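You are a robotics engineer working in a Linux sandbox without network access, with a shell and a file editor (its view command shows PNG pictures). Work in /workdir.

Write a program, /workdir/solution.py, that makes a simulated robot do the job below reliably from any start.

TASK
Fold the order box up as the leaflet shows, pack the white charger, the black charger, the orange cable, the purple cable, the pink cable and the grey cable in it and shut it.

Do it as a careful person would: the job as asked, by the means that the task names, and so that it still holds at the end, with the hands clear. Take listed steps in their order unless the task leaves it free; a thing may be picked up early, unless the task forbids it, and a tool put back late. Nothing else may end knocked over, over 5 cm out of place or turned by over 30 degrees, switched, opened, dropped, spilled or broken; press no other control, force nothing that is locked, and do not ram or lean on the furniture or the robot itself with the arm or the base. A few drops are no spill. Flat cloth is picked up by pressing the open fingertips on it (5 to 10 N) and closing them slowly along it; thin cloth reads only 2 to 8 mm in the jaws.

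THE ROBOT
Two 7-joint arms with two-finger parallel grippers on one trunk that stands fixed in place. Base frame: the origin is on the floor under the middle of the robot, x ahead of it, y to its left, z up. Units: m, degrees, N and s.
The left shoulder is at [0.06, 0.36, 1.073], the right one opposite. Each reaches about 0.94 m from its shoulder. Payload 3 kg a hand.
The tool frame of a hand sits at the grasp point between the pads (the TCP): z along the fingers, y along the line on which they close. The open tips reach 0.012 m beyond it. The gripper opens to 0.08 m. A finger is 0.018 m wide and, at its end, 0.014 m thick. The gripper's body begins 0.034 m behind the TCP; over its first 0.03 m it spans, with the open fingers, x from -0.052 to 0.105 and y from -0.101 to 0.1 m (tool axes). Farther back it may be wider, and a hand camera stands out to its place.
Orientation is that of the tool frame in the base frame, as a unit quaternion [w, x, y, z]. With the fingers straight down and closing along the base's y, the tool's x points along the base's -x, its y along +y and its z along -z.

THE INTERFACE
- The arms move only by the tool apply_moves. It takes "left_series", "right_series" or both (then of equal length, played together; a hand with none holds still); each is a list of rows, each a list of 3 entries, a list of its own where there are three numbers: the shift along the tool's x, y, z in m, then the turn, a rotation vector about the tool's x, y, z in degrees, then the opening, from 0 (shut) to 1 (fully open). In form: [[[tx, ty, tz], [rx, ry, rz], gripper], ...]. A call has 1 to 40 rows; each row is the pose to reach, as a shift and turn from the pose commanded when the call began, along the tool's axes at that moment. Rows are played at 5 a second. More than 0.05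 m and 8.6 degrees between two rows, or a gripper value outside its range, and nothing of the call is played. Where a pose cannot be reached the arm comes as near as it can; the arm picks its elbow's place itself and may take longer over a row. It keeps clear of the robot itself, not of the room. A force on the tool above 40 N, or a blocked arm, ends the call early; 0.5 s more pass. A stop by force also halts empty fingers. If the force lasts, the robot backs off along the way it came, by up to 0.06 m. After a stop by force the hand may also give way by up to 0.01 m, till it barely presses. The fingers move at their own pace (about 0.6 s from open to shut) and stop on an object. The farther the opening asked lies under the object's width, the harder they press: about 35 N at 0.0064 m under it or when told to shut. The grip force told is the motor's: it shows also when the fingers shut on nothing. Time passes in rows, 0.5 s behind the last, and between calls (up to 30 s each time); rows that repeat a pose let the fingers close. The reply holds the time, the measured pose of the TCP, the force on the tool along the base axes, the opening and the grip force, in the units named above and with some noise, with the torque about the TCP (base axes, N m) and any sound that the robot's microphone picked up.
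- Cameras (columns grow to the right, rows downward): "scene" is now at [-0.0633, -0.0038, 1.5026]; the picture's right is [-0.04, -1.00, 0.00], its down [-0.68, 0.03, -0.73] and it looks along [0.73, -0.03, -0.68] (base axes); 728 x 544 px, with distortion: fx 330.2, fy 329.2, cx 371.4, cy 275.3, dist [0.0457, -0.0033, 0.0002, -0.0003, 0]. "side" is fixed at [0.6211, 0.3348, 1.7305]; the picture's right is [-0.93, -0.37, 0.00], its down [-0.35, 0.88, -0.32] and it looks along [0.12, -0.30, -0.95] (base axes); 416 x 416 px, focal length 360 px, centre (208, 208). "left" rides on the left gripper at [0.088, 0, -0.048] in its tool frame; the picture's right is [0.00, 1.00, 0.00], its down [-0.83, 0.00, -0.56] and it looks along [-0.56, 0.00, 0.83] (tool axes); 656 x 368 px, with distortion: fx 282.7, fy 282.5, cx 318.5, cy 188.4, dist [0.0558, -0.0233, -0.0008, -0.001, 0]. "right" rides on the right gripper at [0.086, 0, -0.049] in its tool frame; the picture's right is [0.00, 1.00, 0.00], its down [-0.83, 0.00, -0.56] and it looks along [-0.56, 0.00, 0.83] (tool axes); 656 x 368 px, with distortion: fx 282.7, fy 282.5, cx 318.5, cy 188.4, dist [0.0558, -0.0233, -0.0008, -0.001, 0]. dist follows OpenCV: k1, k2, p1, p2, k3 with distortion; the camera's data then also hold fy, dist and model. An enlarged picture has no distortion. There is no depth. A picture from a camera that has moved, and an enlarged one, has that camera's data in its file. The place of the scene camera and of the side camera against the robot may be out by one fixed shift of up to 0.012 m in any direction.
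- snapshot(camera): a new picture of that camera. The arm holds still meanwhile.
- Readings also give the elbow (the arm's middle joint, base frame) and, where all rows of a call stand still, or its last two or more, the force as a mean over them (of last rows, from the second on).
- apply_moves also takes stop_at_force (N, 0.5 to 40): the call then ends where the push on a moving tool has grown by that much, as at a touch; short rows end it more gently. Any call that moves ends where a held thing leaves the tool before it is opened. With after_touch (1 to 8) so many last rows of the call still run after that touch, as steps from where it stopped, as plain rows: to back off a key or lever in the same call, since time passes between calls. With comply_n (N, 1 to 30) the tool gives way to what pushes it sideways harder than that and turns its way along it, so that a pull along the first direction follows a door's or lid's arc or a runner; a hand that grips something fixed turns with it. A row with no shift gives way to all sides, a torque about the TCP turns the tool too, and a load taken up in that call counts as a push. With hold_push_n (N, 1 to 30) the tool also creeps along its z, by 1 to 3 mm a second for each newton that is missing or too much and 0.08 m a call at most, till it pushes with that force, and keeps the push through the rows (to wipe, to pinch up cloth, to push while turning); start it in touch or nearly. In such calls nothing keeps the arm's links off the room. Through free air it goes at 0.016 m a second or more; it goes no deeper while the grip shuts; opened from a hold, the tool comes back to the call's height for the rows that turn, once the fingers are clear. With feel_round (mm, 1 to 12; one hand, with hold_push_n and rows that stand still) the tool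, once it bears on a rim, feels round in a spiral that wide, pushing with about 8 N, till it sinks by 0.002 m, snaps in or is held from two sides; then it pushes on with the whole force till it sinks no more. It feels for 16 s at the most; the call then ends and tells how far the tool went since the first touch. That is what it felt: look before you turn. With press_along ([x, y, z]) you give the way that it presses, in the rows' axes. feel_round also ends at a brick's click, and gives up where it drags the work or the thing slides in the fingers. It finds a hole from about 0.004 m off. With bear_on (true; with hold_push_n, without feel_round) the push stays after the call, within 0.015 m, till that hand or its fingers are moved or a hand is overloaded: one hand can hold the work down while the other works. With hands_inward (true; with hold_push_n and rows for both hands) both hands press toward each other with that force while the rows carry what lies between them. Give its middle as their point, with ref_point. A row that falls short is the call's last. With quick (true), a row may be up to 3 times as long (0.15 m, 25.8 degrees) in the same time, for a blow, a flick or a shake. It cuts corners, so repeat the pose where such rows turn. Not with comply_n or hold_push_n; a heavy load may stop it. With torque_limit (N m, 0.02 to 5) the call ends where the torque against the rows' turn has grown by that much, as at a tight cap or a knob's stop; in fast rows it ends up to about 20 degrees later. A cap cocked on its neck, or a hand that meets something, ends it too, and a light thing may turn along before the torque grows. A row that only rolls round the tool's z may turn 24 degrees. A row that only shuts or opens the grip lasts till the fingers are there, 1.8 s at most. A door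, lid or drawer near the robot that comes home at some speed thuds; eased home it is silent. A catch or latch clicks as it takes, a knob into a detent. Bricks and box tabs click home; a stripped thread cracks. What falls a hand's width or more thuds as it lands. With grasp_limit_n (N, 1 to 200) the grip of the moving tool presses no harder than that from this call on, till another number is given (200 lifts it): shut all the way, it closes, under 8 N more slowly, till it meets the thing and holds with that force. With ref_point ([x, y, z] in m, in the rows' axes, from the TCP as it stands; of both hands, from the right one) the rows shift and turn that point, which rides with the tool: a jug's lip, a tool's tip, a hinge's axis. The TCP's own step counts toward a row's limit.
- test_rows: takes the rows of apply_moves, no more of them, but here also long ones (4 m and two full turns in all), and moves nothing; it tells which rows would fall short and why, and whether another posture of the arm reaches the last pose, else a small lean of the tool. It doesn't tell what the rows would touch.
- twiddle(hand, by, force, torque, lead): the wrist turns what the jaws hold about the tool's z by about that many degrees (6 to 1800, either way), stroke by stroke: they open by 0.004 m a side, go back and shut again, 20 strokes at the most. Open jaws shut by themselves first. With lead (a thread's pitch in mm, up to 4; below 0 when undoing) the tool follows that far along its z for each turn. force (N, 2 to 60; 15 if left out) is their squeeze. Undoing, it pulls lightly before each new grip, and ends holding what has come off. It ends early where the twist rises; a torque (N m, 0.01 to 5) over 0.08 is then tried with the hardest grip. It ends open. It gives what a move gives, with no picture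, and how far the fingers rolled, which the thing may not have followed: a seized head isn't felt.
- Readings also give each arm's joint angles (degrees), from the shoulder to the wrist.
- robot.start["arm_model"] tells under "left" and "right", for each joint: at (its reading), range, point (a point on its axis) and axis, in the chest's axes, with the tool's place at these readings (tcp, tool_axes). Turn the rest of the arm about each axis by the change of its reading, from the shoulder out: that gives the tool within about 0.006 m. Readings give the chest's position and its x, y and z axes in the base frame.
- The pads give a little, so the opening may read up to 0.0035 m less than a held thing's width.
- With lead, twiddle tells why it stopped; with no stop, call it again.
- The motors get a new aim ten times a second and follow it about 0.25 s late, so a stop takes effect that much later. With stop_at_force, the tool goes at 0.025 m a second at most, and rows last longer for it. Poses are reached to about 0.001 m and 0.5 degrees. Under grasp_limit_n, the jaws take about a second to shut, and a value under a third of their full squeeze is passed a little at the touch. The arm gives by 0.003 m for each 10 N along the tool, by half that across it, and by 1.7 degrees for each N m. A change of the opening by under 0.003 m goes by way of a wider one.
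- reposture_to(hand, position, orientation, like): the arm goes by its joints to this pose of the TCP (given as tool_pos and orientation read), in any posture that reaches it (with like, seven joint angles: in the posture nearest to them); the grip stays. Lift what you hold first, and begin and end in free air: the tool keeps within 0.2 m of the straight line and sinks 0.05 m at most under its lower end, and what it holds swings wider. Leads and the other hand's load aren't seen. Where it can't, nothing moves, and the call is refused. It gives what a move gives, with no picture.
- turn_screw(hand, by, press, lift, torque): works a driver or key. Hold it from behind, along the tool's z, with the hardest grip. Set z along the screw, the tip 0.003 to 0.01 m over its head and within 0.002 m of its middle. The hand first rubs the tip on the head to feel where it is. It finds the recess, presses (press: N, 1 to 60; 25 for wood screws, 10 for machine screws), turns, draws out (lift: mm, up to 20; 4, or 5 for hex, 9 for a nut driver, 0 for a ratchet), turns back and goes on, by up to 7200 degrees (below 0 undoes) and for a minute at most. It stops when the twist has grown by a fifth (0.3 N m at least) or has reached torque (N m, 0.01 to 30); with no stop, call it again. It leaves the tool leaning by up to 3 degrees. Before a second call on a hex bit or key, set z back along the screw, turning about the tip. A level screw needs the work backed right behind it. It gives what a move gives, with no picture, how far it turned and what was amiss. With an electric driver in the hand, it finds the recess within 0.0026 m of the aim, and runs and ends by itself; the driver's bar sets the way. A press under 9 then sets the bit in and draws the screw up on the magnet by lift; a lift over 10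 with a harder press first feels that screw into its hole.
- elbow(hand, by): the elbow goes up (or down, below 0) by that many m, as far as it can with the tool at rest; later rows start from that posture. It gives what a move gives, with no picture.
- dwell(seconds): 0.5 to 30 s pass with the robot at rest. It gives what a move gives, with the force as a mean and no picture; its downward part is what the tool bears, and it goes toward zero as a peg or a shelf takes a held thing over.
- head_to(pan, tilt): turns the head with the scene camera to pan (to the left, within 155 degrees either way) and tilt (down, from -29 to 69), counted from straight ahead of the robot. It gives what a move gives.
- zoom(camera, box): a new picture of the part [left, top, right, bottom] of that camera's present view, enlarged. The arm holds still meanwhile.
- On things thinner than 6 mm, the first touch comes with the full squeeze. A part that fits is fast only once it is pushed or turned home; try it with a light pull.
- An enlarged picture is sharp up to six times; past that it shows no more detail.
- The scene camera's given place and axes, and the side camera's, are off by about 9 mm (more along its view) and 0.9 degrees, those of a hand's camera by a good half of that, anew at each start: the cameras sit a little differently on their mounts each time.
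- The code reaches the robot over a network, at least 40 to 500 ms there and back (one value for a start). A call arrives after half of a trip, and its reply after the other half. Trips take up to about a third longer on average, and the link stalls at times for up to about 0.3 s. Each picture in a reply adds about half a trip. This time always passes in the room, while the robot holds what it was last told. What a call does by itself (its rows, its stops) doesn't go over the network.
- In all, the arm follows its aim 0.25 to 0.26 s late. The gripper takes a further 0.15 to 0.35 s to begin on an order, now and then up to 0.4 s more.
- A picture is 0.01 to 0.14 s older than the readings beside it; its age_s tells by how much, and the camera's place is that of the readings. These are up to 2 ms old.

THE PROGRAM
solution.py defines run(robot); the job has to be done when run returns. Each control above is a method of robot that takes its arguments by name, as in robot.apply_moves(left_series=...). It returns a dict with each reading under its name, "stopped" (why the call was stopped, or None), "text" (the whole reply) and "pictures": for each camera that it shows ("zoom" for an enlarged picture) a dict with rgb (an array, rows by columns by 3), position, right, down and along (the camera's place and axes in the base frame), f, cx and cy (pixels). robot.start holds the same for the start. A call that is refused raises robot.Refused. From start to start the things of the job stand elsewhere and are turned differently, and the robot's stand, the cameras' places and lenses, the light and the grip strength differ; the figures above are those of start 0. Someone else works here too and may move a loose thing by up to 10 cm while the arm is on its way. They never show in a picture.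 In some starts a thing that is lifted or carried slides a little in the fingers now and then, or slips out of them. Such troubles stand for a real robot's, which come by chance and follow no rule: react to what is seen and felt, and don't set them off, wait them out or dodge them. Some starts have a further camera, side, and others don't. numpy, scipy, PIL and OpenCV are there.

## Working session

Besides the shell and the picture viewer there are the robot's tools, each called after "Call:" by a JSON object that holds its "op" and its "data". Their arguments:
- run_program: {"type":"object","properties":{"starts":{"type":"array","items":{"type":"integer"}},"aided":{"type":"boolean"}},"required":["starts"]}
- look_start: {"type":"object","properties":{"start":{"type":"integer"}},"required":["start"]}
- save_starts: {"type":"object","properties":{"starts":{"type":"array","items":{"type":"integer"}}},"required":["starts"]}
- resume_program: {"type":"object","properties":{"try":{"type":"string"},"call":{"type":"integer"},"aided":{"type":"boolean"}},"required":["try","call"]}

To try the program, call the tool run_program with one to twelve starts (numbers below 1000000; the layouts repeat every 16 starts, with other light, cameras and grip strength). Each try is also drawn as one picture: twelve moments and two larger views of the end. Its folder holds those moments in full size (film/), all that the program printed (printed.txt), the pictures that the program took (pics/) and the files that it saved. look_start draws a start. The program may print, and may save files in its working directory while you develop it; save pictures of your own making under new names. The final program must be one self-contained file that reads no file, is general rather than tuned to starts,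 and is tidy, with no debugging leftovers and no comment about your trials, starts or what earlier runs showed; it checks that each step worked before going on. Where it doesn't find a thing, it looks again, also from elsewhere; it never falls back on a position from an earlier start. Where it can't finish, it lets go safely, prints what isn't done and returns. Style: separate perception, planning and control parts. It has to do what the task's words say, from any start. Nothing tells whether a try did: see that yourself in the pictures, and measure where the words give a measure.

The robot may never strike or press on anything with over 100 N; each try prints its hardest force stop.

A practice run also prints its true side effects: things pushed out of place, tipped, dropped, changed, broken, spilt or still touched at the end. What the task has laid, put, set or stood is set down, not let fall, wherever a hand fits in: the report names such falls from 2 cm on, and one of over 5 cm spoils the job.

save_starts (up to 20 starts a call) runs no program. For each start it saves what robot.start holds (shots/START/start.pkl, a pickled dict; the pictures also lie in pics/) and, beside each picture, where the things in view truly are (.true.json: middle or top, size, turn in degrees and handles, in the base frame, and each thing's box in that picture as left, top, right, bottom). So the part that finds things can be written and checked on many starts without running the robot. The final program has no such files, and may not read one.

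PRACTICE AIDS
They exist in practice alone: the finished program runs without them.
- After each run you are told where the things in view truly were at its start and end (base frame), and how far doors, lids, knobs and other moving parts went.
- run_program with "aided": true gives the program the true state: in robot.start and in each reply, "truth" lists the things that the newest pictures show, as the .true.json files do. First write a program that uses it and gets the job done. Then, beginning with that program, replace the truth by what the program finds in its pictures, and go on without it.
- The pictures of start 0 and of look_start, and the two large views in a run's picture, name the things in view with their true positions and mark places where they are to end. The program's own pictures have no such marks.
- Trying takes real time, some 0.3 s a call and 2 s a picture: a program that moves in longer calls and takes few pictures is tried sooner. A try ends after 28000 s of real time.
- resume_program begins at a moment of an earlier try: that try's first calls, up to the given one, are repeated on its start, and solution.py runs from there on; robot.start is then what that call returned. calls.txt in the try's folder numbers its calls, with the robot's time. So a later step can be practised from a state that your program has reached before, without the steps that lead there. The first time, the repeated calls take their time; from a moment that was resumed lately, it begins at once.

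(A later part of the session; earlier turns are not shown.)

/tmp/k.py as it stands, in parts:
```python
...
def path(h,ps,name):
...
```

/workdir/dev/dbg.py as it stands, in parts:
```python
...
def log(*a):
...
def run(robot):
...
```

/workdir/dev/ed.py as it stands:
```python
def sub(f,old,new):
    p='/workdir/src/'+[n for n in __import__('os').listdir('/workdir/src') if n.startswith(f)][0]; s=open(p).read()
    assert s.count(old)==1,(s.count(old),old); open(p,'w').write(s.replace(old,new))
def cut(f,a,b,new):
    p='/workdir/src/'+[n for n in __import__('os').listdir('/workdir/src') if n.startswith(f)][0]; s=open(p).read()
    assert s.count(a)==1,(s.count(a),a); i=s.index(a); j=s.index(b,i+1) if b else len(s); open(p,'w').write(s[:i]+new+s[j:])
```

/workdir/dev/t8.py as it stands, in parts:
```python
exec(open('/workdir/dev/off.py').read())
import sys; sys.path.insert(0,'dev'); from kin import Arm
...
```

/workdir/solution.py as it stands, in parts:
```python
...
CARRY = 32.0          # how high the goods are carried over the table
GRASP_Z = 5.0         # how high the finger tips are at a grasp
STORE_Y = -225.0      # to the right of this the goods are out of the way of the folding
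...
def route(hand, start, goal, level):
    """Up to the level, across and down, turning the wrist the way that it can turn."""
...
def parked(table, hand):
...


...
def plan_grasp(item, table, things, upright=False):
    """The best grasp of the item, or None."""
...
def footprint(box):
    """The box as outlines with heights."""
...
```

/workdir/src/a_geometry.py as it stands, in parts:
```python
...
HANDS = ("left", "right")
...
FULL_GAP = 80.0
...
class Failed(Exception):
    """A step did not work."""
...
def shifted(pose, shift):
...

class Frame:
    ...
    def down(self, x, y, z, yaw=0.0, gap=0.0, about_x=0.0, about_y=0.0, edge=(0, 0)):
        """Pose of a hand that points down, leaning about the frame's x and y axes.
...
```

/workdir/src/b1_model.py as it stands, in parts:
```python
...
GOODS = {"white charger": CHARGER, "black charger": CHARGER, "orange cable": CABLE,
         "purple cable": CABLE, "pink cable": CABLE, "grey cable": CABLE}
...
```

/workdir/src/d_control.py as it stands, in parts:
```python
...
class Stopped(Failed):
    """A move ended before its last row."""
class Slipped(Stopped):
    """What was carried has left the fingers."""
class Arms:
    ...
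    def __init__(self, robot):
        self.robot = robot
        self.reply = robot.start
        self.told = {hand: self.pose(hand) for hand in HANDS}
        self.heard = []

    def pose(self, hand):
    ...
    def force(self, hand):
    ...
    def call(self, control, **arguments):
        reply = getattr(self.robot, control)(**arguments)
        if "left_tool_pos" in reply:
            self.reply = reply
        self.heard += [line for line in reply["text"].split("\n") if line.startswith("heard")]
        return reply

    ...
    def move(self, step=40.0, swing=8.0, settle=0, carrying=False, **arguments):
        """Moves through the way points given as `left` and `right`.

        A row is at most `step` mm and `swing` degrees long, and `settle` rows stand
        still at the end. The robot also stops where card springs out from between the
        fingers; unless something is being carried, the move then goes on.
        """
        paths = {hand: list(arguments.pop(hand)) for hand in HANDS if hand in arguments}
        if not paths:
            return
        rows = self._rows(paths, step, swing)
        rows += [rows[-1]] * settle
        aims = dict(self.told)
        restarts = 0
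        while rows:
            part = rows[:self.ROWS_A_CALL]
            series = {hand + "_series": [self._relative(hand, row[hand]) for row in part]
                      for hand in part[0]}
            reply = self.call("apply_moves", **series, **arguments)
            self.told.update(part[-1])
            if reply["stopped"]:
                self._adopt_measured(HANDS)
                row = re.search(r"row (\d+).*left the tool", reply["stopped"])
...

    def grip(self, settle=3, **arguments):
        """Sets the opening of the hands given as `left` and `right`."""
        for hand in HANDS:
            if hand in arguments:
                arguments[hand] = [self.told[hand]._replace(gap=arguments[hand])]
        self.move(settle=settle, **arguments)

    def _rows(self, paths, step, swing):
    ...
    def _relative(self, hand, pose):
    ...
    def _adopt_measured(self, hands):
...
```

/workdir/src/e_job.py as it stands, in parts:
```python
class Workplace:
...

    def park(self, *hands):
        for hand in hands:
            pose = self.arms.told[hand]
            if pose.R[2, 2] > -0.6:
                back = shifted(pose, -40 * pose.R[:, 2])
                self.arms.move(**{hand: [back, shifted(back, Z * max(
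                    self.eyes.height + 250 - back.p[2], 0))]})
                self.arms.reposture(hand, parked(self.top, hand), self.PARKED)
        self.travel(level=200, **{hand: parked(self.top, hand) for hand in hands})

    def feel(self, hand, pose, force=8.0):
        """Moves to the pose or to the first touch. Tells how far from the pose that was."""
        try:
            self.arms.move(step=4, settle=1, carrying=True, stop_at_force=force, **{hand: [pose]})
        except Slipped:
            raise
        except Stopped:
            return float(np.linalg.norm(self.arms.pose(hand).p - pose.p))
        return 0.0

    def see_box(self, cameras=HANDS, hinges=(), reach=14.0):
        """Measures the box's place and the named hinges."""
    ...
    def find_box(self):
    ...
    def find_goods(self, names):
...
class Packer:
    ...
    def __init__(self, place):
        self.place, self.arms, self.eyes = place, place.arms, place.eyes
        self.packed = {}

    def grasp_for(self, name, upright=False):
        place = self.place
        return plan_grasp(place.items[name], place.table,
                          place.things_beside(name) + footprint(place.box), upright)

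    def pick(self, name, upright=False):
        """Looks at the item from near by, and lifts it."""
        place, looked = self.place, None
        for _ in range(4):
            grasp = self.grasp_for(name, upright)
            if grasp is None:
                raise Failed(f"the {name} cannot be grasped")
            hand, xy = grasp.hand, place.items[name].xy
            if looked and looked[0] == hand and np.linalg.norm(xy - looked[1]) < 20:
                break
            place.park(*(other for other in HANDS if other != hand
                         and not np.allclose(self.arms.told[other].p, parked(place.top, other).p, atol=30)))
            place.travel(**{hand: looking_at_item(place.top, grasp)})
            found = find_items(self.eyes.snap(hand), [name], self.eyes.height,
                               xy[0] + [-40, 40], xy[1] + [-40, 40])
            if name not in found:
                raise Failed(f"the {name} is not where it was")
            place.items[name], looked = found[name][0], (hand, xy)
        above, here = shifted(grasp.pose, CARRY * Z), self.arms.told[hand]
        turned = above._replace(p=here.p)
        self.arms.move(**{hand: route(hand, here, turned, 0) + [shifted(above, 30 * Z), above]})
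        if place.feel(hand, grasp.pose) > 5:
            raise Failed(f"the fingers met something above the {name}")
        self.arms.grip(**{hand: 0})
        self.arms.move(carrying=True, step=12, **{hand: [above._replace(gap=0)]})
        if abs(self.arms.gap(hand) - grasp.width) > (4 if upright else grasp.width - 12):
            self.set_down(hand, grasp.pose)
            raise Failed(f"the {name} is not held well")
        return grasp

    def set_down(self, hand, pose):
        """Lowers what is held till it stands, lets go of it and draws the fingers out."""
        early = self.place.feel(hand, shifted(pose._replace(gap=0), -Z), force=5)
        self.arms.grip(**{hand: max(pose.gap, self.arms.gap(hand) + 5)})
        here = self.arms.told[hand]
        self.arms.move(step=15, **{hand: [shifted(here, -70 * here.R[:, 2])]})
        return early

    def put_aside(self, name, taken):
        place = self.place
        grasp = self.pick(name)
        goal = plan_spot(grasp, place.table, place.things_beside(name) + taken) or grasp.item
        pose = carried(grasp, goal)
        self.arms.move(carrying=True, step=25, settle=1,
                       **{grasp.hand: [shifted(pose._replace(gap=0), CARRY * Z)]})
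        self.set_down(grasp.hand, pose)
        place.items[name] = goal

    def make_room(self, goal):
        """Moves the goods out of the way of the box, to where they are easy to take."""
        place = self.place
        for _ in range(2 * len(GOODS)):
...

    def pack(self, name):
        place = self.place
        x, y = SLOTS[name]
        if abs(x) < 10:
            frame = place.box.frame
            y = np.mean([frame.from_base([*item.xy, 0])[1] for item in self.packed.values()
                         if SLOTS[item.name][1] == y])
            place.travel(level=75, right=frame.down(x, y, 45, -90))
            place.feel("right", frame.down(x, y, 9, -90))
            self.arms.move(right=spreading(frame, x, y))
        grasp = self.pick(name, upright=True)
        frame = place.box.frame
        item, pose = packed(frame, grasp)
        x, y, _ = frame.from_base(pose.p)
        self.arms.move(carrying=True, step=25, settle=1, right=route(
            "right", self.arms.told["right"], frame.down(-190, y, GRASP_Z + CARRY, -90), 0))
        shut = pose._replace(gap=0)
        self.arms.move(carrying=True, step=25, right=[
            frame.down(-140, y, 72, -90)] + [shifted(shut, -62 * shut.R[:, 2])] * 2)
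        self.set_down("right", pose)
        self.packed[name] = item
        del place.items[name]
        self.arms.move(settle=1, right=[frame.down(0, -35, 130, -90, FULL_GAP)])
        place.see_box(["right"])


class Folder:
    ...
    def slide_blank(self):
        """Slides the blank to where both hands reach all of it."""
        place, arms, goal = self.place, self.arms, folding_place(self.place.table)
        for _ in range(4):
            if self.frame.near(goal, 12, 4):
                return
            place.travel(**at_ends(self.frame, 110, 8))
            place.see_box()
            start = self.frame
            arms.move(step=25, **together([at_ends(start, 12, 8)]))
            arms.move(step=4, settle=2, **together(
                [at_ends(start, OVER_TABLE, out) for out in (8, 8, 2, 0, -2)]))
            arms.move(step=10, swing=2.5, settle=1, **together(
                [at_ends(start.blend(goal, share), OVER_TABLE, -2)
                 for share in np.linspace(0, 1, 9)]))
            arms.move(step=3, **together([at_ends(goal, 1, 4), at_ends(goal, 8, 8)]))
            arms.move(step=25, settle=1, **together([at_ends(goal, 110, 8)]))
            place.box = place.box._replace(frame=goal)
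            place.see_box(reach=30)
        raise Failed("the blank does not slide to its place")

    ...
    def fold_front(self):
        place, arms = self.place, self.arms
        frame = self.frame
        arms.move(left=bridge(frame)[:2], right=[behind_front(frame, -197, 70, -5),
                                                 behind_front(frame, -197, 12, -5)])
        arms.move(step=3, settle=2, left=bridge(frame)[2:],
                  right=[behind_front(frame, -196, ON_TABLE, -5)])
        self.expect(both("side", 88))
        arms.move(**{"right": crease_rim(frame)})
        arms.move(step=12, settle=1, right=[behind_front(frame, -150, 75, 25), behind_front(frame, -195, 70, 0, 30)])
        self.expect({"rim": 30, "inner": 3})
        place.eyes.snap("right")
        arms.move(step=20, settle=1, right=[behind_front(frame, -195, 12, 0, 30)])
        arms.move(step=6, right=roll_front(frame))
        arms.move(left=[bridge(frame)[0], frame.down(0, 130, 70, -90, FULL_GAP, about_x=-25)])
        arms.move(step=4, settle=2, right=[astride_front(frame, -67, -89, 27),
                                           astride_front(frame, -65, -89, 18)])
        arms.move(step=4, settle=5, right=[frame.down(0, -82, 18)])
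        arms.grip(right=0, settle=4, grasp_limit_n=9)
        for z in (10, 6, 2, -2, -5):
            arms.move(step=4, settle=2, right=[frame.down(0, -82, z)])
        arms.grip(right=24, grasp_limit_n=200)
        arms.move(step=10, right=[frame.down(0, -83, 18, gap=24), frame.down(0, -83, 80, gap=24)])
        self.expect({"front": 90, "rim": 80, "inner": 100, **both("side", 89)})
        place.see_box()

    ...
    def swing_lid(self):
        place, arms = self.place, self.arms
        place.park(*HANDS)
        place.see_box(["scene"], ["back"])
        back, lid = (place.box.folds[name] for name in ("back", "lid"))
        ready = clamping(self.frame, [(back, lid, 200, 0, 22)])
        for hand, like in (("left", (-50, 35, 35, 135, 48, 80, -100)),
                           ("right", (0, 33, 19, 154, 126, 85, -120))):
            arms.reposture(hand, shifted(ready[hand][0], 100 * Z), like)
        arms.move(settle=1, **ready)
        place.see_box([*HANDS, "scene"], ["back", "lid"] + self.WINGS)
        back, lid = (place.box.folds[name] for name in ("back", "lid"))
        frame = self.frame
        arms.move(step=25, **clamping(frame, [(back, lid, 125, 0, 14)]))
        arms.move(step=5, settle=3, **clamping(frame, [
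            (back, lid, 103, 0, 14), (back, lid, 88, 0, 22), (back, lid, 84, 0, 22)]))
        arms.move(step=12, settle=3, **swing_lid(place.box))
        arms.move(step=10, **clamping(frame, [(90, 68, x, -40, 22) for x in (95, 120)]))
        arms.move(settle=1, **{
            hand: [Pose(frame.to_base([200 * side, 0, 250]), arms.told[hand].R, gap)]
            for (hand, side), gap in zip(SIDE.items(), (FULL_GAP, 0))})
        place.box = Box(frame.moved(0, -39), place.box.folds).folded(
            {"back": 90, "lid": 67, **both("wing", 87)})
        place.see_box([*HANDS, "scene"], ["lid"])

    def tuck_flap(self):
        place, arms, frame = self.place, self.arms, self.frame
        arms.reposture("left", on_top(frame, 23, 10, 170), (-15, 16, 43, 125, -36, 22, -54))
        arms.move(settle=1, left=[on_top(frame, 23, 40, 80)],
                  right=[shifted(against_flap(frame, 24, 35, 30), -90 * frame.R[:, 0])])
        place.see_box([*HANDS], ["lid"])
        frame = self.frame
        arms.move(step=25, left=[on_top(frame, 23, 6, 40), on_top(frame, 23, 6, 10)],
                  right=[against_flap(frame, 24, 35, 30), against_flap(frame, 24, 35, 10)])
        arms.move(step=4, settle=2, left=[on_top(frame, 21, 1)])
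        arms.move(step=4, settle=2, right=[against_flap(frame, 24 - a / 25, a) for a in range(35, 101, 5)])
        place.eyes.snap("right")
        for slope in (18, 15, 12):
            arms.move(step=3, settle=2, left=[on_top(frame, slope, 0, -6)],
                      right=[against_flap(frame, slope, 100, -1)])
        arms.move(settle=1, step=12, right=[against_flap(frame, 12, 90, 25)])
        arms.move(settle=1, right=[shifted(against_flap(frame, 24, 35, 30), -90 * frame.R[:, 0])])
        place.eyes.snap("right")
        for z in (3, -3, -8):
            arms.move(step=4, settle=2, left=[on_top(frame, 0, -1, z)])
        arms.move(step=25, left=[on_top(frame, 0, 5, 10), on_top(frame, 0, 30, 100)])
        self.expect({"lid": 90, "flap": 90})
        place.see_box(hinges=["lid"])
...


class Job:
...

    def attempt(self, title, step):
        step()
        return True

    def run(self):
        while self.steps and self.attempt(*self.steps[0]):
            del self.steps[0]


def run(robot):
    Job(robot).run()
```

```bash
cd /workdir; cp -r src /tmp/src_056; cat > /tmp/p.py <<'EOF'
import sys; sys.path.insert(0,'/workdir/dev')
from ed import *
cut('d_','        A row is at most','        paths = {hand','''        A row is at most `step` mm and `swing` degrees long, and `settle` rows stand
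        still at the end. The robot also stops where card springs out from between the
        fingers, and at a jolt that does not last; the move then goes on.
        """
''')
cut('d_','        restarts = 0\n','    def grip','''        patience = 9
        while rows:
            part = rows[:self.ROWS_A_CALL]
            series = {hand + "_series": [self._relative(hand, row[hand]) for row in part]
                      for hand in part[0]}
            reply = self.call("apply_moves", **series, **arguments)
            self.told.update(part[-1])
            if reply["stopped"]:
                self._adopt_measured(HANDS)
                why = reply["stopped"]
                sprung = "left the tool" in why
                jolted = ("passed its limit" in why and "back" not in why
                          and max(np.linalg.norm(self.force(hand)) for hand in paths) < 15)
                patience -= 1 if sprung else 4
                if sprung and carrying:
                    raise Slipped(why)
                if not (sprung or jolted) or patience < 0:
                    raise Stopped(why)
                rest = rows[min(int(re.search(r"\\d+", why + " 1").group()), len(rows)) - 1:]
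                rows = self._rows({hand: [row.get(hand, aims[hand]) for row in rest]
                                   for hand in HANDS}, 1.5 * step, 8.4)
            elif "out of reach" in reply["text"]:
                self._adopt_measured(part[0])
                raise Stopped("a pose is out of reach")
            else:
                rows = rows[len(part):]

''')
sub('d_','        self.heard = []\n','        self.clicks = 0\n')
sub('d_','''        self.heard += [line for line in reply["text"].split("\\n") if line.startswith("heard")]''','''        self.clicks += sum(line.count("click") for line in reply["text"].split("\\n")
                           if line.startswith("heard"))''')

sub('e_','''    def park(self, *hands):
        for hand in hands:
''','''    def park(self, *hands):
        hands = [hand for hand in hands
                 if not np.allclose(self.arms.told[hand].p, parked(self.top, hand).p, atol=25)]
        for hand in hands:
''')
sub('e_','''    def feel(self, hand''','''    def let_go(self):
        """Opens fingers that grip, and draws the hands back from the work."""
        for hand in HANDS:
            pose, gap = self.arms.told[hand], self.arms.gap(hand)
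            if gap > pose.gap + 1.5:
                self.arms.grip(grasp_limit_n=200, **{hand: min(gap + 16, FULL_GAP)})
        near = {hand: pose for hand, pose in self.arms.told.items()
                if pose.p[2] < self.eyes.height + 220}
        self.arms.move(step=10, grasp_limit_n=200, **{
            hand: [shifted(pose, -60 * pose.R[:, 2])] for hand, pose in near.items()})

    def feel(self, hand''')
sub('e_','''            place.park(*(other for other in HANDS if other != hand
                         and not np.allclose(self.arms.told[other].p, parked(place.top, other).p, atol=30)))
''','''            place.park(*set(HANDS) - {hand})
''')
cut('e_','        if abs(self.arms.gap(hand) - grasp.width)','    def put_aside','''        if abs(self.arms.gap(hand) - grasp.width) > (4 if upright else grasp.width - 12):
            raise Failed(f"the {name} is not held well")
        return grasp

    def lower(self, hand, pose):
        """Lowers what is held till it stands. Tells how much too early that was."""
        return self.place.feel(hand, shifted(pose._replace(gap=0), -Z), force=5)

    def release(self, hand, gap):
        self.arms.grip(**{hand: min(max(gap, self.arms.gap(hand) + 5), FULL_GAP)})
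        self.held = None
        here = self.arms.told[hand]
        self.arms.move(step=15, **{hand: [shifted(here, -70 * here.R[:, 2])]})

    def put_back(self):
        """Sets what is still held down where it was taken."""
        grasp, self.held = self.held, None
        if grasp and self.arms.gap(grasp.hand) > 3:
            hand, here = grasp.hand, self.arms.told[grasp.hand]
            above = shifted(grasp.pose._replace(gap=0), CARRY * Z)
            level = self.eyes.height + OVER_WALL * (np.linalg.norm(here.p - above.p) > 40)
            self.arms.move(carrying=True, step=20, **{hand: route(hand, here, above, level)})
            self.lower(hand, grasp.pose)
            self.release(hand, grasp.pose.gap)

''')
sub('e_','''        self.arms.grip(**{hand: 0})
        self.arms.move(carrying''','''        self.held = grasp
        self.arms.grip(**{hand: 0})
        self.arms.move(carrying''')
sub('e_','''        self.packed = {}
''','''        self.packed = {}
        self.held = None
''')
sub('e_','''        self.set_down(grasp.hand, pose)
''','''        self.lower(grasp.hand, pose)
        self.release(grasp.hand, pose.gap)
''')
sub('e_','''        self.set_down("right", pose)
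''','''        if self.lower("right", pose) > 9:
            raise Failed(f"there is no room for the {name}")
        self.release("right", pose.gap)
''')
sub('e_','frame.down(-140, y, 72, -90)','frame.down(-140, y, OVER_WALL, -90)')
sub('c1','GRASP_Z = 5.0','OVER_WALL = 72.0      # and over the box\'s wall\nGRASP_Z = 5.0')
sub('e_','''    def pack(self, name):
        place = self.place
''','''    def pack(self, name):
        place = self.place
        if not self.grasp_for(name, upright=True):
            self.put_aside(name, footprint(place.box))
''')
sub('e_','''        place = self.place
        return plan_grasp(place.items[name]''','''        place = self.place
        if name not in place.items:
            raise Failed(f"the {name} is not to be seen")
        return plan_grasp(place.items[name]''')
sub('e_','''        for z in (10, 6, 2, -2, -5):
            arms.move(step=4, settle=2, right=[frame.down(0, -82, z)])
''','''        clicks = arms.clicks
        for z in (10, 6, 2, -2, -5, -7, -9):
            if arms.clicks < clicks + 2:
                arms.move(step=4, settle=2, right=[frame.down(0, -82, z)])
''')
sub('e_','''        place.see_box()

    def turn_tray''','''        place.see_box()
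        if arms.clicks < clicks + 2:
            raise Failed("the tabs did not click home")

    def turn_tray''')
sub('e_','''        place.see_box([*HANDS], ["lid"])
        frame = self.frame
''','''        place.see_box([*HANDS, "scene"], ["lid"])
        frame = self.frame
''')
cut('e_','    def attempt(self','    def run(self','''    def attempt(self, title, step):
        for _ in range(3 if title.startswith(("pack", "make", "find")) else 1):
            try:
                step()
                return True
            except Failed as trouble:
                print(f"Could not {title}: {trouble}")
                self.packer.put_back()
                self.place.let_go()
                self.place.park(*HANDS)
                self.place.find_box()
                self.place.find_goods(set(GOODS) - set(self.packer.packed))
        return False

''')
EOF
python3 /tmp/p.py; cat >> dev/dbg.py <<'EOF'
def print(*a):
    log('PRINT',*a); builtins.print(*[str(x)[:110] for x in a])
EOF
dev/mk
```

```text
(no output)
```

Call:
{"op": "run_program", "data": {"starts": [16,17,19,20,21,22,23,24], "aided": true}}

```text
start 16: the program ran to its end; ended at 646 s after 281 calls; force stops 1, the hardest at 40 N; side effects: none; picture: runs/057_start16/film.png
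truly, at the start (base frame, m): order box middle [0.697, 0.087, 0.741], turned 17.0 degrees; white charger middle [0.812, -0.158, 0.752], turned -73.0 degrees; order box inside top [0.697, 0.089, 0.743], turned 17.0 degrees; black charger middle [0.664, -0.298, 0.752], turned -172.0 degrees; orange cable middle [0.587, -0.272, 0.749], turned -72.0 degrees; purple cable middle [0.751, -0.308, 0.749], turned 64.0 degrees; pink cable middle [0.883, -0.32, 0.749], turned 123.0 degrees; grey cable middle [0.719, -0.163, 0.749], turned -174.0 degrees; order box back wall middle [0.665, 0.194, 0.741], turned to -0.0 degrees (shut 90.0, open 0.0); order box lid middle [0.634, 0.296, 0.741], turned to 0.0 degrees (shut 90.0, open 0.0); order box left back ear middle [0.553, 0.16, 0.741], turned to 0.0 degrees (shut 90.0, open 0.0); order box right back ear middle [0.776, 0.228, 0.741], turned to 0.0 degrees (shut 90.0, open 0.0); order box left lid wing middle [0.531, 0.268, 0.741], turned to 0.0 degrees (shut 90.0, open 0.0); order box right lid wing middle [0.735, 0.33, 0.741], turned to 0.0 degrees (shut 90.0, open 0.0); order box left side middle [0.586, 0.054, 0.741], turned to 0.0 degrees (shut 90.0, open 0.0); order box right side middle [0.809, 0.121, 0.741], turned to 0.0 degrees (shut 90.0, open 0.0)
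truly, at the end (base frame, m): order box middle [0.679, 0.033, 0.741], turned 69.0 degrees; white charger middle [0.691, -0.037, 0.755], turned 161.0 degrees; order box inside top [0.678, 0.034, 0.743], turned 69.0 degrees; black charger middle [0.618, -0.01, 0.755], turned 159.0 degrees; orange cable middle [0.735, 0.073, 0.752], turned -19.0 degrees; purple cable middle [0.662, 0.102, 0.752], turned -23.0 degrees; pink cable middle [0.712, 0.02, 0.752], turned 160.0 degrees; grey cable middle [0.641, 0.047, 0.752], turned 159.0 degrees
truly, parts that move: order box back wall turns from 90 (shut) to 0 (open) degrees: -0 at the start, -0.9 to 90.5 on the way, 90.2 at the end; order box lid turns from 90 (shut) to 0 (open) degrees: 0 at the start, 0 to 91.3 on the way, 91.3 at the end; order box left back ear turns from 90 (shut) to 0 (open) degrees: 0 at the start, -0.9 to 132.9 on the way, 90 at the end; order box right back ear turns from 90 (shut) to 0 (open) degrees: 0 at the start, -4.4 to 123.3 on the way, 89.8 at the end; order box left lid wing turns from 90 (shut) to 0 (open) degrees: 0 at the start, -0.2 to 99.6 on the way, 87.8 at the end; order box right lid wing turns from 90 (shut) to 0 (open) degrees: 0 at the start, -1.3 to 96.6 on the way, 87.8 at the end; order box left side turns from 90 (shut) to 0 (open) degrees: 0 at the start, -0.2 to 89.3 on the way, 89.3 at the end; order box right side turns from 90 (shut) to 0 (open) degrees: 0 at the start, 0 to 89.3 on the way, 89.3 at the end

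start 17: the program ran to its end; ended at 374 s after 148 calls; force stops 1, the hardest at 40 N; side effects: none; picture: runs/057_start17/film.png
truly, at the start (base frame, m): order box middle [0.669, 0.149, 0.741], turned 2.0 degrees; white charger middle [0.869, 0.11, 0.752], turned 164.0 degrees; order box inside top [0.669, 0.15, 0.743], turned 2.0 degrees; black charger middle [0.734, -0.145, 0.752], turned -77.0 degrees; orange cable middle [0.653, -0.133, 0.749], turned -156.0 degrees; purple cable middle [0.727, -0.284, 0.749], turned -46.0 degrees; pink cable middle [0.868, -0.15, 0.749], turned 40.0 degrees; grey cable middle [0.833, -0.068, 0.749], turned -165.0 degrees; order box back wall middle [0.665, 0.26, 0.741], turned to -0.0 degrees (shut 90.0, open 0.0); order box left back ear middle [0.548, 0.255, 0.741], turned to 0.0 degrees (shut 90.0, open 0.0); order box lid middle [0.66, 0.367, 0.741], turned to 0.0 degrees (shut 90.0, open 0.0); order box right back ear middle [0.781, 0.265, 0.741], turned to 0.0 degrees (shut 90.0, open 0.0); order box left side middle [0.553, 0.144, 0.741], turned to 0.0 degrees (shut 90.0, open 0.0); order box right side middle [0.786, 0.153, 0.741], turned to 0.0 degrees (shut 90.0, open 0.0); order box left lid wing middle [0.554, 0.365, 0.741], turned to 0.0 degrees (shut 90.0, open 0.0); order box right lid wing middle [0.767, 0.374, 0.741], turned to 0.0 degrees (shut 90.0, open 0.0)
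truly, at the end (base frame, m): order box middle [0.626, 0.052, 0.741], turned 19.0 degrees; white charger middle [0.587, -0.311, 0.752], turned 106.0 degrees; order box inside top [0.626, 0.054, 0.743], turned 19.0 degrees; black charger middle [0.804, -0.281, 0.752], turned -64.0 degrees; orange cable middle [0.643, -0.26, 0.749], turned -167.0 degrees; purple cable middle [0.727, -0.284, 0.749], turned -46.0 degrees; pink cable middle [0.771, -0.357, 0.749], turned 51.0 degrees; grey cable middle [0.671, -0.319, 0.749], turned 178.0 degrees; order box lid flap middle [0.522, 0.355, 0.742], turned to 0.0 degrees (shut 90.0, open 0.0)
truly, parts that move: order box back wall turns from 90 (shut) to 0 (open) degrees: -0 at the start, -0.1 to 0.2 on the way, 0 at the end; order box left back ear turns from 90 (shut) to 0 (open) degrees: 0 at the start, -4.5 to 134.3 on the way, 90.9 at the end; order box lid turns from 90 (shut) to 0 (open) degrees: 0 at the start, 0 to 0.1 on the way, 0.1 at the end; order box right back ear turns from 90 (shut) to 0 (open) degrees: 0 at the start, -3 to 117.3 on the way, 88.9 at the end; order box left side turns from 90 (shut) to 0 (open) degrees: 0 at the start, -0.1 to 81.5 on the way, 81.5 at the end; order box right side turns from 90 (shut) to 0 (open) degrees: 0 at the start, 0 to 77.9 on the way, 77.9 at the end; order box left lid wing turns from 90 (shut) to 0 (open) degrees: 0 at the start, 0 to 0 on the way, 0 at the end; order box right lid wing turns from 90 (shut) to 0 (open) degrees: 0 at the start, 0 to 0.1 on the way, 0.1 at the end
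Could not fold the front wall: a pose is out of reach

start 19: the program ran to its end; ended at 391 s after 161 calls; force stops 1, the hardest at 40 N; side effects: none; picture: runs/057_start19/film.png
truly, at the start (base frame, m): order box middle [0.667, 0.199, 0.741], turned 15.0 degrees; white charger middle [0.649, -0.103, 0.752], turned 89.0 degrees; order box inside top [0.667, 0.201, 0.743], turned 15.0 degrees; black charger middle [0.734, -0.161, 0.752], turned -172.0 degrees; orange cable middle [0.575, -0.068, 0.749], turned 19.0 degrees; purple cable middle [0.64, -0.221, 0.749], turned -27.0 degrees; pink cable middle [0.874, -0.061, 0.749], turned -123.0 degrees; grey cable middle [0.856, -0.151, 0.749], turned -60.0 degrees; order box back wall middle [0.639, 0.307, 0.741], turned to -0.0 degrees (shut 90.0, open 0.0); order box left back ear middle [0.526, 0.277, 0.741], turned to 0.0 degrees (shut 90.0, open 0.0); order box lid middle [0.612, 0.41, 0.741], turned to -0.0 degrees (shut 90.0, open 0.0); order box left side middle [0.554, 0.169, 0.741], turned to 0.0 degrees (shut 90.0, open 0.0); order box left lid wing middle [0.508, 0.386, 0.741], turned to 0.0 degrees (shut 90.0, open 0.0); order box right back ear middle [0.752, 0.336, 0.741], turned to 0.0 degrees (shut 90.0, open 0.0); order box right side middle [0.78, 0.228, 0.741], turned to 0.0 degrees (shut 90.0, open 0.0); order box right lid wing middle [0.714, 0.44, 0.741], turned to 0.0 degrees (shut 90.0, open 0.0)
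truly, at the end (base frame, m): order box middle [0.639, 0.023, 0.742], turned 16.0 degrees; white charger middle [0.764, -0.264, 0.752], turned 47.0 degrees; order box inside top [0.638, 0.024, 0.743], turned 16.0 degrees; black charger middle [0.792, -0.329, 0.752], turned -135.0 degrees; orange cable middle [0.603, -0.272, 0.749], turned -2.0 degrees; purple cable middle [0.686, -0.271, 0.749], turned -57.0 degrees; pink cable middle [0.658, -0.344, 0.749], turned -144.0 degrees; grey cable middle [0.729, -0.356, 0.749], turned -74.0 degrees
truly, parts that move: order box back wall turns from 90 (shut) to 0 (open) degrees: -0 at the start, -0.1 to 2.7 on the way, 2.6 at the end; order box left back ear turns from 90 (shut) to 0 (open) degrees: 0 at the start, -0.5 to 134.9 on the way, 90.2 at the end; order box lid turns from 90 (shut) to 0 (open) degrees: -0 at the start, -0 to 2.4 on the way, 2.4 at the end; order box left side turns from 90 (shut) to 0 (open) degrees: 0 at the start, -0.1 to 81.1 on the way, 81.1 at the end; order box left lid wing turns from 90 (shut) to 0 (open) degrees: 0 at the start, 0 to 0 on the way, -0 at the end; order box right back ear turns from 90 (shut) to 0 (open) degrees: 0 at the start, -4.9 to 120.6 on the way, 89.2 at the end; order box right side turns from 90 (shut) to 0 (open) degrees: 0 at the start, 0 to 76.6 on the way, 76.6 at the end; order box right lid wing turns from 90 (shut) to 0 (open) degrees: 0 at the start, 0 to 0.4 on the way, 0.4 at the end
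Could not fold the front wall: the box is not as it should be

start 20: the program ran to its end; ended at 386 s after 150 calls; force stops 1, the hardest at 40 N; side effects: none; picture: runs/057_start20/film.png
truly, at the start (base frame, m): order box middle [0.72, 0.254, 0.741], turned 3.0 degrees; white charger middle [0.635, -0.139, 0.752], turned 113.0 degrees; order box inside top [0.72, 0.255, 0.743], turned 3.0 degrees; black charger middle [0.625, -0.252, 0.752], turned -76.0 degrees; orange cable middle [0.765, 0.004, 0.749], turned -164.0 degrees; purple cable middle [0.829, -0.16, 0.749], turned -136.0 degrees; pink cable middle [0.707, -0.265, 0.749], turned 157.0 degrees; grey cable middle [0.6, -0.055, 0.749], turned 114.0 degrees; order box left side middle [0.603, 0.248, 0.741], turned to 0.0 degrees (shut 90.0, open 0.0); order box left front ear middle [0.608, 0.136, 0.741], turned to -0.0 degrees (shut 90.0, open 0.0); order box left back ear middle [0.598, 0.359, 0.741], turned to 0.0 degrees (shut 90.0, open 0.0); order box front wall middle [0.725, 0.142, 0.741], turned to -0.0 degrees (shut 90.0, open 0.0); order box back wall middle [0.715, 0.365, 0.741], turned to -0.0 degrees (shut 90.0, open 0.0); order box wall top middle [0.726, 0.113, 0.741], turned to -0.0 degrees (shut 90.0, open 0.0); order box left lid wing middle [0.604, 0.47, 0.741], turned to 0.0 degrees (shut 90.0, open 0.0); order box inner wall middle [0.727, 0.086, 0.741], turned to -0.0 degrees (shut 90.0, open 0.0)
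truly, at the end (base frame, m): order box middle [0.619, 0.062, 0.742], turned 19.0 degrees; white charger middle [0.589, -0.322, 0.752], turned 97.0 degrees; order box inside top [0.619, 0.064, 0.743], turned 19.0 degrees; black charger middle [0.636, -0.277, 0.752], turned -55.0 degrees; orange cable middle [0.727, -0.332, 0.749], turned 171.0 degrees; purple cable middle [0.685, -0.38, 0.749], turned -177.0 degrees; pink cable middle [0.707, -0.265, 0.749], turned 157.0 degrees; grey cable middle [0.785, -0.272, 0.749], turned 66.0 degrees; order box lid flap middle [0.515, 0.365, 0.742], turned to 0.0 degrees (shut 90.0, open 0.0)
truly, parts that move: order box left side turns from 90 (shut) to 0 (open) degrees: 0 at the start, -0.1 to 87 on the way, 87 at the end; order box left front ear turns from 90 (shut) to 0 (open) degrees: -0 at the start, -1.3 to 135.3 on the way, 91.7 at the end; order box left back ear turns from 90 (shut) to 0 (open) degrees: 0 at the start, -1.3 to 137 on the way, 91.4 at the end; order box front wall turns from 90 (shut) to 0 (open) degrees: -0 at the start, -0.1 to 0.2 on the way, 0 at the end; order box back wall turns from 90 (shut) to 0 (open) degrees: -0 at the start, -0.1 to 0.2 on the way, -0 at the end; order box wall top turns from 90 (shut) to 0 (open) degrees: -0 at the start, -0.2 to 0.7 on the way, 0.7 at the end; order box left lid wing turns from 90 (shut) to 0 (open) degrees: 0 at the start, 0 to 0 on the way, 0 at the end; order box inner wall turns from 90 (shut) to 0 (open) degrees: -0 at the start, -0.3 to 0.3 on the way, -0.3 at the end
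Could not fold the front wall: the box is not as it should be

start 21: the program ran to its end; ended at 379 s after 149 calls; force stops 0; side effects: none; picture: runs/057_start21/film.png
truly, at the start (base frame, m): order box middle [0.711, 0.138, 0.741], turned 10.0 degrees; white charger middle [0.789, -0.126, 0.752], turned 116.0 degrees; order box inside top [0.711, 0.14, 0.743], turned 10.0 degrees; black charger middle [0.889, -0.17, 0.752], turned 133.0 degrees; orange cable middle [0.663, -0.181, 0.749], turned 133.0 degrees; purple cable middle [0.722, -0.305, 0.749], turned -42.0 degrees; pink cable middle [0.644, -0.074, 0.749], turned -25.0 degrees; grey cable middle [0.588, -0.163, 0.749], turned 80.0 degrees; order box left back ear middle [0.576, 0.227, 0.741], turned to 0.0 degrees (shut 90.0, open 0.0); order box left side middle [0.596, 0.118, 0.741], turned to 0.0 degrees (shut 90.0, open 0.0); order box back wall middle [0.691, 0.248, 0.741], turned to -0.0 degrees (shut 90.0, open 0.0); order box left lid wing middle [0.566, 0.337, 0.741], turned to 0.0 degrees (shut 90.0, open 0.0); order box lid middle [0.672, 0.353, 0.741], turned to 0.0 degrees (shut 90.0, open 0.0); order box left front ear middle [0.616, 0.007, 0.741], turned to -0.0 degrees (shut 90.0, open 0.0); order box front wall middle [0.731, 0.028, 0.741], turned to -0.0 degrees (shut 90.0, open 0.0); order box right back ear middle [0.806, 0.269, 0.741], turned to 0.0 degrees (shut 90.0, open 0.0)
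truly, at the end (base frame, m): order box middle [0.624, 0.052, 0.742], turned 19.0 degrees; white charger middle [0.797, -0.334, 0.752], turned 100.0 degrees; order box inside top [0.623, 0.054, 0.743], turned 19.0 degrees; black charger middle [0.78, -0.411, 0.752], turned 140.0 degrees; orange cable middle [0.645, -0.282, 0.749], turned 99.0 degrees; purple cable middle [0.722, -0.305, 0.749], turned -42.0 degrees; pink cable middle [0.754, -0.258, 0.749], turned -18.0 degrees; grey cable middle [0.59, -0.272, 0.749], turned 69.0 degrees
truly, parts that move: order box left back ear turns from 90 (shut) to 0 (open) degrees: 0 at the start, -2.6 to 132.2 on the way, 89.8 at the end; order box left side turns from 90 (shut) to 0 (open) degrees: 0 at the start, -0.2 to 87.1 on the way, 87.1 at the end; order box back wall turns from 90 (shut) to 0 (open) degrees: -0 at the start, -0.2 to 0.2 on the way, -0 at the end; order box left lid wing turns from 90 (shut) to 0 (open) degrees: 0 at the start, 0 to 0 on the way, 0 at the end; order box lid turns from 90 (shut) to 0 (open) degrees: 0 at the start, 0 to 0.1 on the way, 0 at the end; order box left front ear turns from 90 (shut) to 0 (open) degrees: -0 at the start, -2.6 to 132.3 on the way, 89.6 at the end; order box front wall turns from 90 (shut) to 0 (open) degrees: -0 at the start, -0 to 0.2 on the way, -0 at the end; order box right back ear turns from 90 (shut) to 0 (open) degrees: 0 at the start, -2.7 to 127.8 on the way, 91.3 at the end
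Could not fold the front wall: the tabs did not click home

start 22: the program ran to its end; ended at 765 s after 339 calls; force stops 0; side effects: none; picture: runs/057_start22/film.png
truly, at the start (base frame, m): order box middle [0.689, 0.225, 0.741], turned 32.0 degrees; white charger middle [0.772, -0.1, 0.752], turned 76.0 degrees; order box inside top [0.688, 0.227, 0.743], turned 32.0 degrees; black charger middle [0.606, -0.207, 0.752], turned 35.0 degrees; orange cable middle [0.592, -0.018, 0.749], turned -131.0 degrees; purple cable middle [0.728, -0.208, 0.749], turned 46.0 degrees; pink cable middle [0.698, -0.019, 0.749], turned 5.0 degrees; grey cable middle [0.897, -0.146, 0.749], turned -89.0 degrees; order box back wall middle [0.63, 0.321, 0.741], turned to -0.0 degrees (shut 90.0, open 0.0); order box left back ear middle [0.531, 0.259, 0.741], turned to 0.0 degrees (shut 90.0, open 0.0); order box lid middle [0.574, 0.411, 0.741], turned to -0.0 degrees (shut 90.0, open 0.0); order box left lid wing middle [0.482, 0.358, 0.741], turned to 0.0 degrees (shut 90.0, open 0.0); order box left side middle [0.59, 0.164, 0.741], turned to 0.0 degrees (shut 90.0, open 0.0); order box right back ear middle [0.73, 0.381, 0.741], turned to 0.0 degrees (shut 90.0, open 0.0); order box right lid wing middle [0.663, 0.47, 0.741], turned to 0.0 degrees (shut 90.0, open 0.0); order box right side middle [0.788, 0.287, 0.741], turned to 0.0 degrees (shut 90.0, open 0.0)
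truly, at the end (base frame, m): order box middle [0.684, 0.03, 0.741], turned 70.0 degrees; white charger middle [0.7, -0.036, 0.755], turned -20.0 degrees; order box inside top [0.683, 0.03, 0.743], turned 70.0 degrees; black charger middle [0.625, -0.013, 0.755], turned -20.0 degrees; orange cable middle [0.74, 0.075, 0.752], turned 160.0 degrees; purple cable middle [0.665, 0.098, 0.752], turned -20.0 degrees; pink cable middle [0.72, 0.022, 0.752], turned -20.0 degrees; grey cable middle [0.647, 0.044, 0.752], turned -19.0 degrees
truly, parts that move: order box back wall turns from 90 (shut) to 0 (open) degrees: -0 at the start, -0.6 to 90.5 on the way, 90.3 at the end; order box left back ear turns from 90 (shut) to 0 (open) degrees: 0 at the start, -2.2 to 134 on the way, 89.8 at the end; order box lid turns from 90 (shut) to 0 (open) degrees: -0 at the start, -0 to 91.3 on the way, 91.3 at the end; order box left lid wing turns from 90 (shut) to 0 (open) degrees: 0 at the start, -0.1 to 103.6 on the way, 87.8 at the end; order box left side turns from 90 (shut) to 0 (open) degrees: 0 at the start, -0.1 to 89.3 on the way, 89.3 at the end; order box right back ear turns from 90 (shut) to 0 (open) degrees: 0 at the start, -4.6 to 118.9 on the way, 89.8 at the end; order box right lid wing turns from 90 (shut) to 0 (open) degrees: 0 at the start, -1.4 to 99.3 on the way, 87.8 at the end; order box right side turns from 90 (shut) to 0 (open) degrees: 0 at the start, 0 to 89.3 on the way, 89.3 at the end
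Could not make room: stopped in row 3 (right hand): the held thing left the tool; the commanded pose is now th
Could not pack the black charger: the fingers met something above the black charger
Could not pack the purple cable: stopped in row 13 (right hand): the held thing left the tool; the commanded p

start 23: the program ran to its end; ended at 771 s after 309 calls; force stops 1, the hardest at 47 N; side effects: none; picture: runs/057_start23/film.png
truly, at the start (base frame, m): order box middle [0.724, 0.103, 0.741], turned -4.0 degrees; white charger middle [0.82, -0.169, 0.752], turned -121.0 degrees; order box inside top [0.724, 0.105, 0.743], turned -4.0 degrees; black charger middle [0.598, -0.127, 0.752], turned 66.0 degrees; orange cable middle [0.76, -0.253, 0.749], turned -125.0 degrees; purple cable middle [0.902, -0.278, 0.749], turned 115.0 degrees; pink cable middle [0.703, -0.159, 0.749], turned -160.0 degrees; grey cable middle [0.635, -0.227, 0.749], turned -28.0 degrees; order box left side middle [0.607, 0.11, 0.741], turned to 0.0 degrees (shut 90.0, open 0.0); order box left back ear middle [0.615, 0.221, 0.741], turned to 0.0 degrees (shut 90.0, open 0.0); order box back wall middle [0.731, 0.214, 0.741], turned to -0.0 degrees (shut 90.0, open 0.0); order box left front ear middle [0.6, -0.002, 0.741], turned to -0.0 degrees (shut 90.0, open 0.0); order box left lid wing middle [0.632, 0.331, 0.741], turned to 0.0 degrees (shut 90.0, open 0.0); order box front wall middle [0.717, -0.009, 0.741], turned to -0.0 degrees (shut 90.0, open 0.0); order box lid middle [0.738, 0.321, 0.741], turned to 0.0 degrees (shut 90.0, open 0.0); order box right side middle [0.84, 0.095, 0.741], turned to 0.0 degrees (shut 90.0, open 0.0)
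truly, at the end (base frame, m): order box middle [0.677, 0.032, 0.741], turned 70.0 degrees; white charger middle [0.689, -0.039, 0.755], turned 161.0 degrees; order box inside top [0.675, 0.033, 0.743], turned 70.0 degrees; black charger middle [0.618, -0.015, 0.755], turned -18.0 degrees; orange cable middle [0.73, 0.075, 0.752], turned 161.0 degrees; purple cable middle [0.656, 0.099, 0.752], turned 157.0 degrees; pink cable middle [0.711, 0.018, 0.752], turned 161.0 degrees; grey cable middle [0.64, 0.044, 0.752], turned -19.0 degrees
truly, parts that move: order box left side turns from 90 (shut) to 0 (open) degrees: 0 at the start, -0.1 to 89.4 on the way, 89.4 at the end; order box left back ear turns from 90 (shut) to 0 (open) degrees: 0 at the start, -0.6 to 134.8 on the way, 89.8 at the end; order box back wall turns from 90 (shut) to 0 (open) degrees: -0 at the start, -0.2 to 90.5 on the way, 90.3 at the end; order box left front ear turns from 90 (shut) to 0 (open) degrees: -0 at the start, -0.7 to 137.4 on the way, 89.6 at the end; order box left lid wing turns from 90 (shut) to 0 (open) degrees: 0 at the start, 0 to 100.2 on the way, 87.8 at the end; order box front wall turns from 90 (shut) to 0 (open) degrees: -0 at the start, -0.1 to 92.4 on the way, 89.5 at the end; order box lid turns from 90 (shut) to 0 (open) degrees: 0 at the start, 0 to 91.3 on the way, 91.3 at the end; order box right side turns from 90 (shut) to 0 (open) degrees: 0 at the start, 0 to 89.4 on the way, 89.4 at the end
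Could not make room: the black charger is not held well

start 24: the program ran to its end; ended at 356 s after 147 calls; force stops 3, the hardest at 49 N; side effects: none; picture: runs/057_start24/film.png
truly, at the start (base frame, m): order box middle [0.739, 0.256, 0.741], turned 6.0 degrees; white charger middle [0.845, -0.028, 0.752], turned -156.0 degrees; order box inside top [0.738, 0.258, 0.743], turned 6.0 degrees; black charger middle [0.852, -0.122, 0.752], turned 28.0 degrees; orange cable middle [0.593, 0.049, 0.749], turned -165.0 degrees; purple cable middle [0.633, -0.176, 0.749], turned -63.0 degrees; pink cable middle [0.649, -0.044, 0.749], turned 163.0 degrees; grey cable middle [0.745, -0.242, 0.749], turned 165.0 degrees; order box left side middle [0.623, 0.243, 0.741], turned to 0.0 degrees (shut 90.0, open 0.0); order box left front ear middle [0.635, 0.132, 0.741], turned to -0.0 degrees (shut 90.0, open 0.0); order box left back ear middle [0.611, 0.354, 0.741], turned to 0.0 degrees (shut 90.0, open 0.0); order box front wall middle [0.751, 0.145, 0.741], turned to -0.0 degrees (shut 90.0, open 0.0); order box wall top middle [0.754, 0.117, 0.741], turned to -0.0 degrees (shut 90.0, open 0.0); order box inner wall middle [0.757, 0.089, 0.741], turned to -0.0 degrees (shut 90.0, open 0.0); order box back wall middle [0.726, 0.367, 0.741], turned to -0.0 degrees (shut 90.0, open 0.0); order box left lid wing middle [0.608, 0.465, 0.741], turned to 0.0 degrees (shut 90.0, open 0.0)
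truly, at the end (base frame, m): order box middle [0.619, 0.089, 0.741], turned 18.0 degrees; white charger middle [0.707, -0.368, 0.752], turned -178.0 degrees; order box inside top [0.618, 0.091, 0.743], turned 18.0 degrees; black charger middle [0.793, -0.33, 0.752], turned 14.0 degrees; orange cable middle [0.591, -0.308, 0.749], turned 113.0 degrees; purple cable middle [0.633, -0.27, 0.749], turned -48.0 degrees; pink cable middle [0.704, -0.283, 0.749], turned 117.0 degrees; grey cable middle [0.774, -0.259, 0.749], turned 164.0 degrees; order box lid flap middle [0.519, 0.394, 0.742], turned to 0.2 degrees (shut 90.0, open 0.0)
truly, parts that move: order box left side turns from 90 (shut) to 0 (open) degrees: 0 at the start, -0.1 to 82.5 on the way, 74.5 at the end; order box left front ear turns from 90 (shut) to 0 (open) degrees: -0 at the start, -3.5 to 132.5 on the way, 93.7 at the end; order box left back ear turns from 90 (shut) to 0 (open) degrees: 0 at the start, -3.4 to 132.9 on the way, 89 at the end; order box front wall turns from 90 (shut) to 0 (open) degrees: -0 at the start, -0.1 to 92.1 on the way, 50.2 at the end; order box wall top turns from 90 (shut) to 0 (open) degrees: -0 at the start, -0.2 to 73 on the way, 37.5 at the end; order box inner wall turns from 90 (shut) to 0 (open) degrees: -0 at the start, -0 to 54.3 on the way, 34.1 at the end; order box back wall turns from 90 (shut) to 0 (open) degrees: -0 at the start, -0.1 to 0.2 on the way, 0 at the end; order box left lid wing turns from 90 (shut) to 0 (open) degrees: 0 at the start, 0 to 0 on the way, 0 at the end
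Could not fold the front wall: stopped in row 4 (right hand): the force on the tool passed its limit at 45 N (
```

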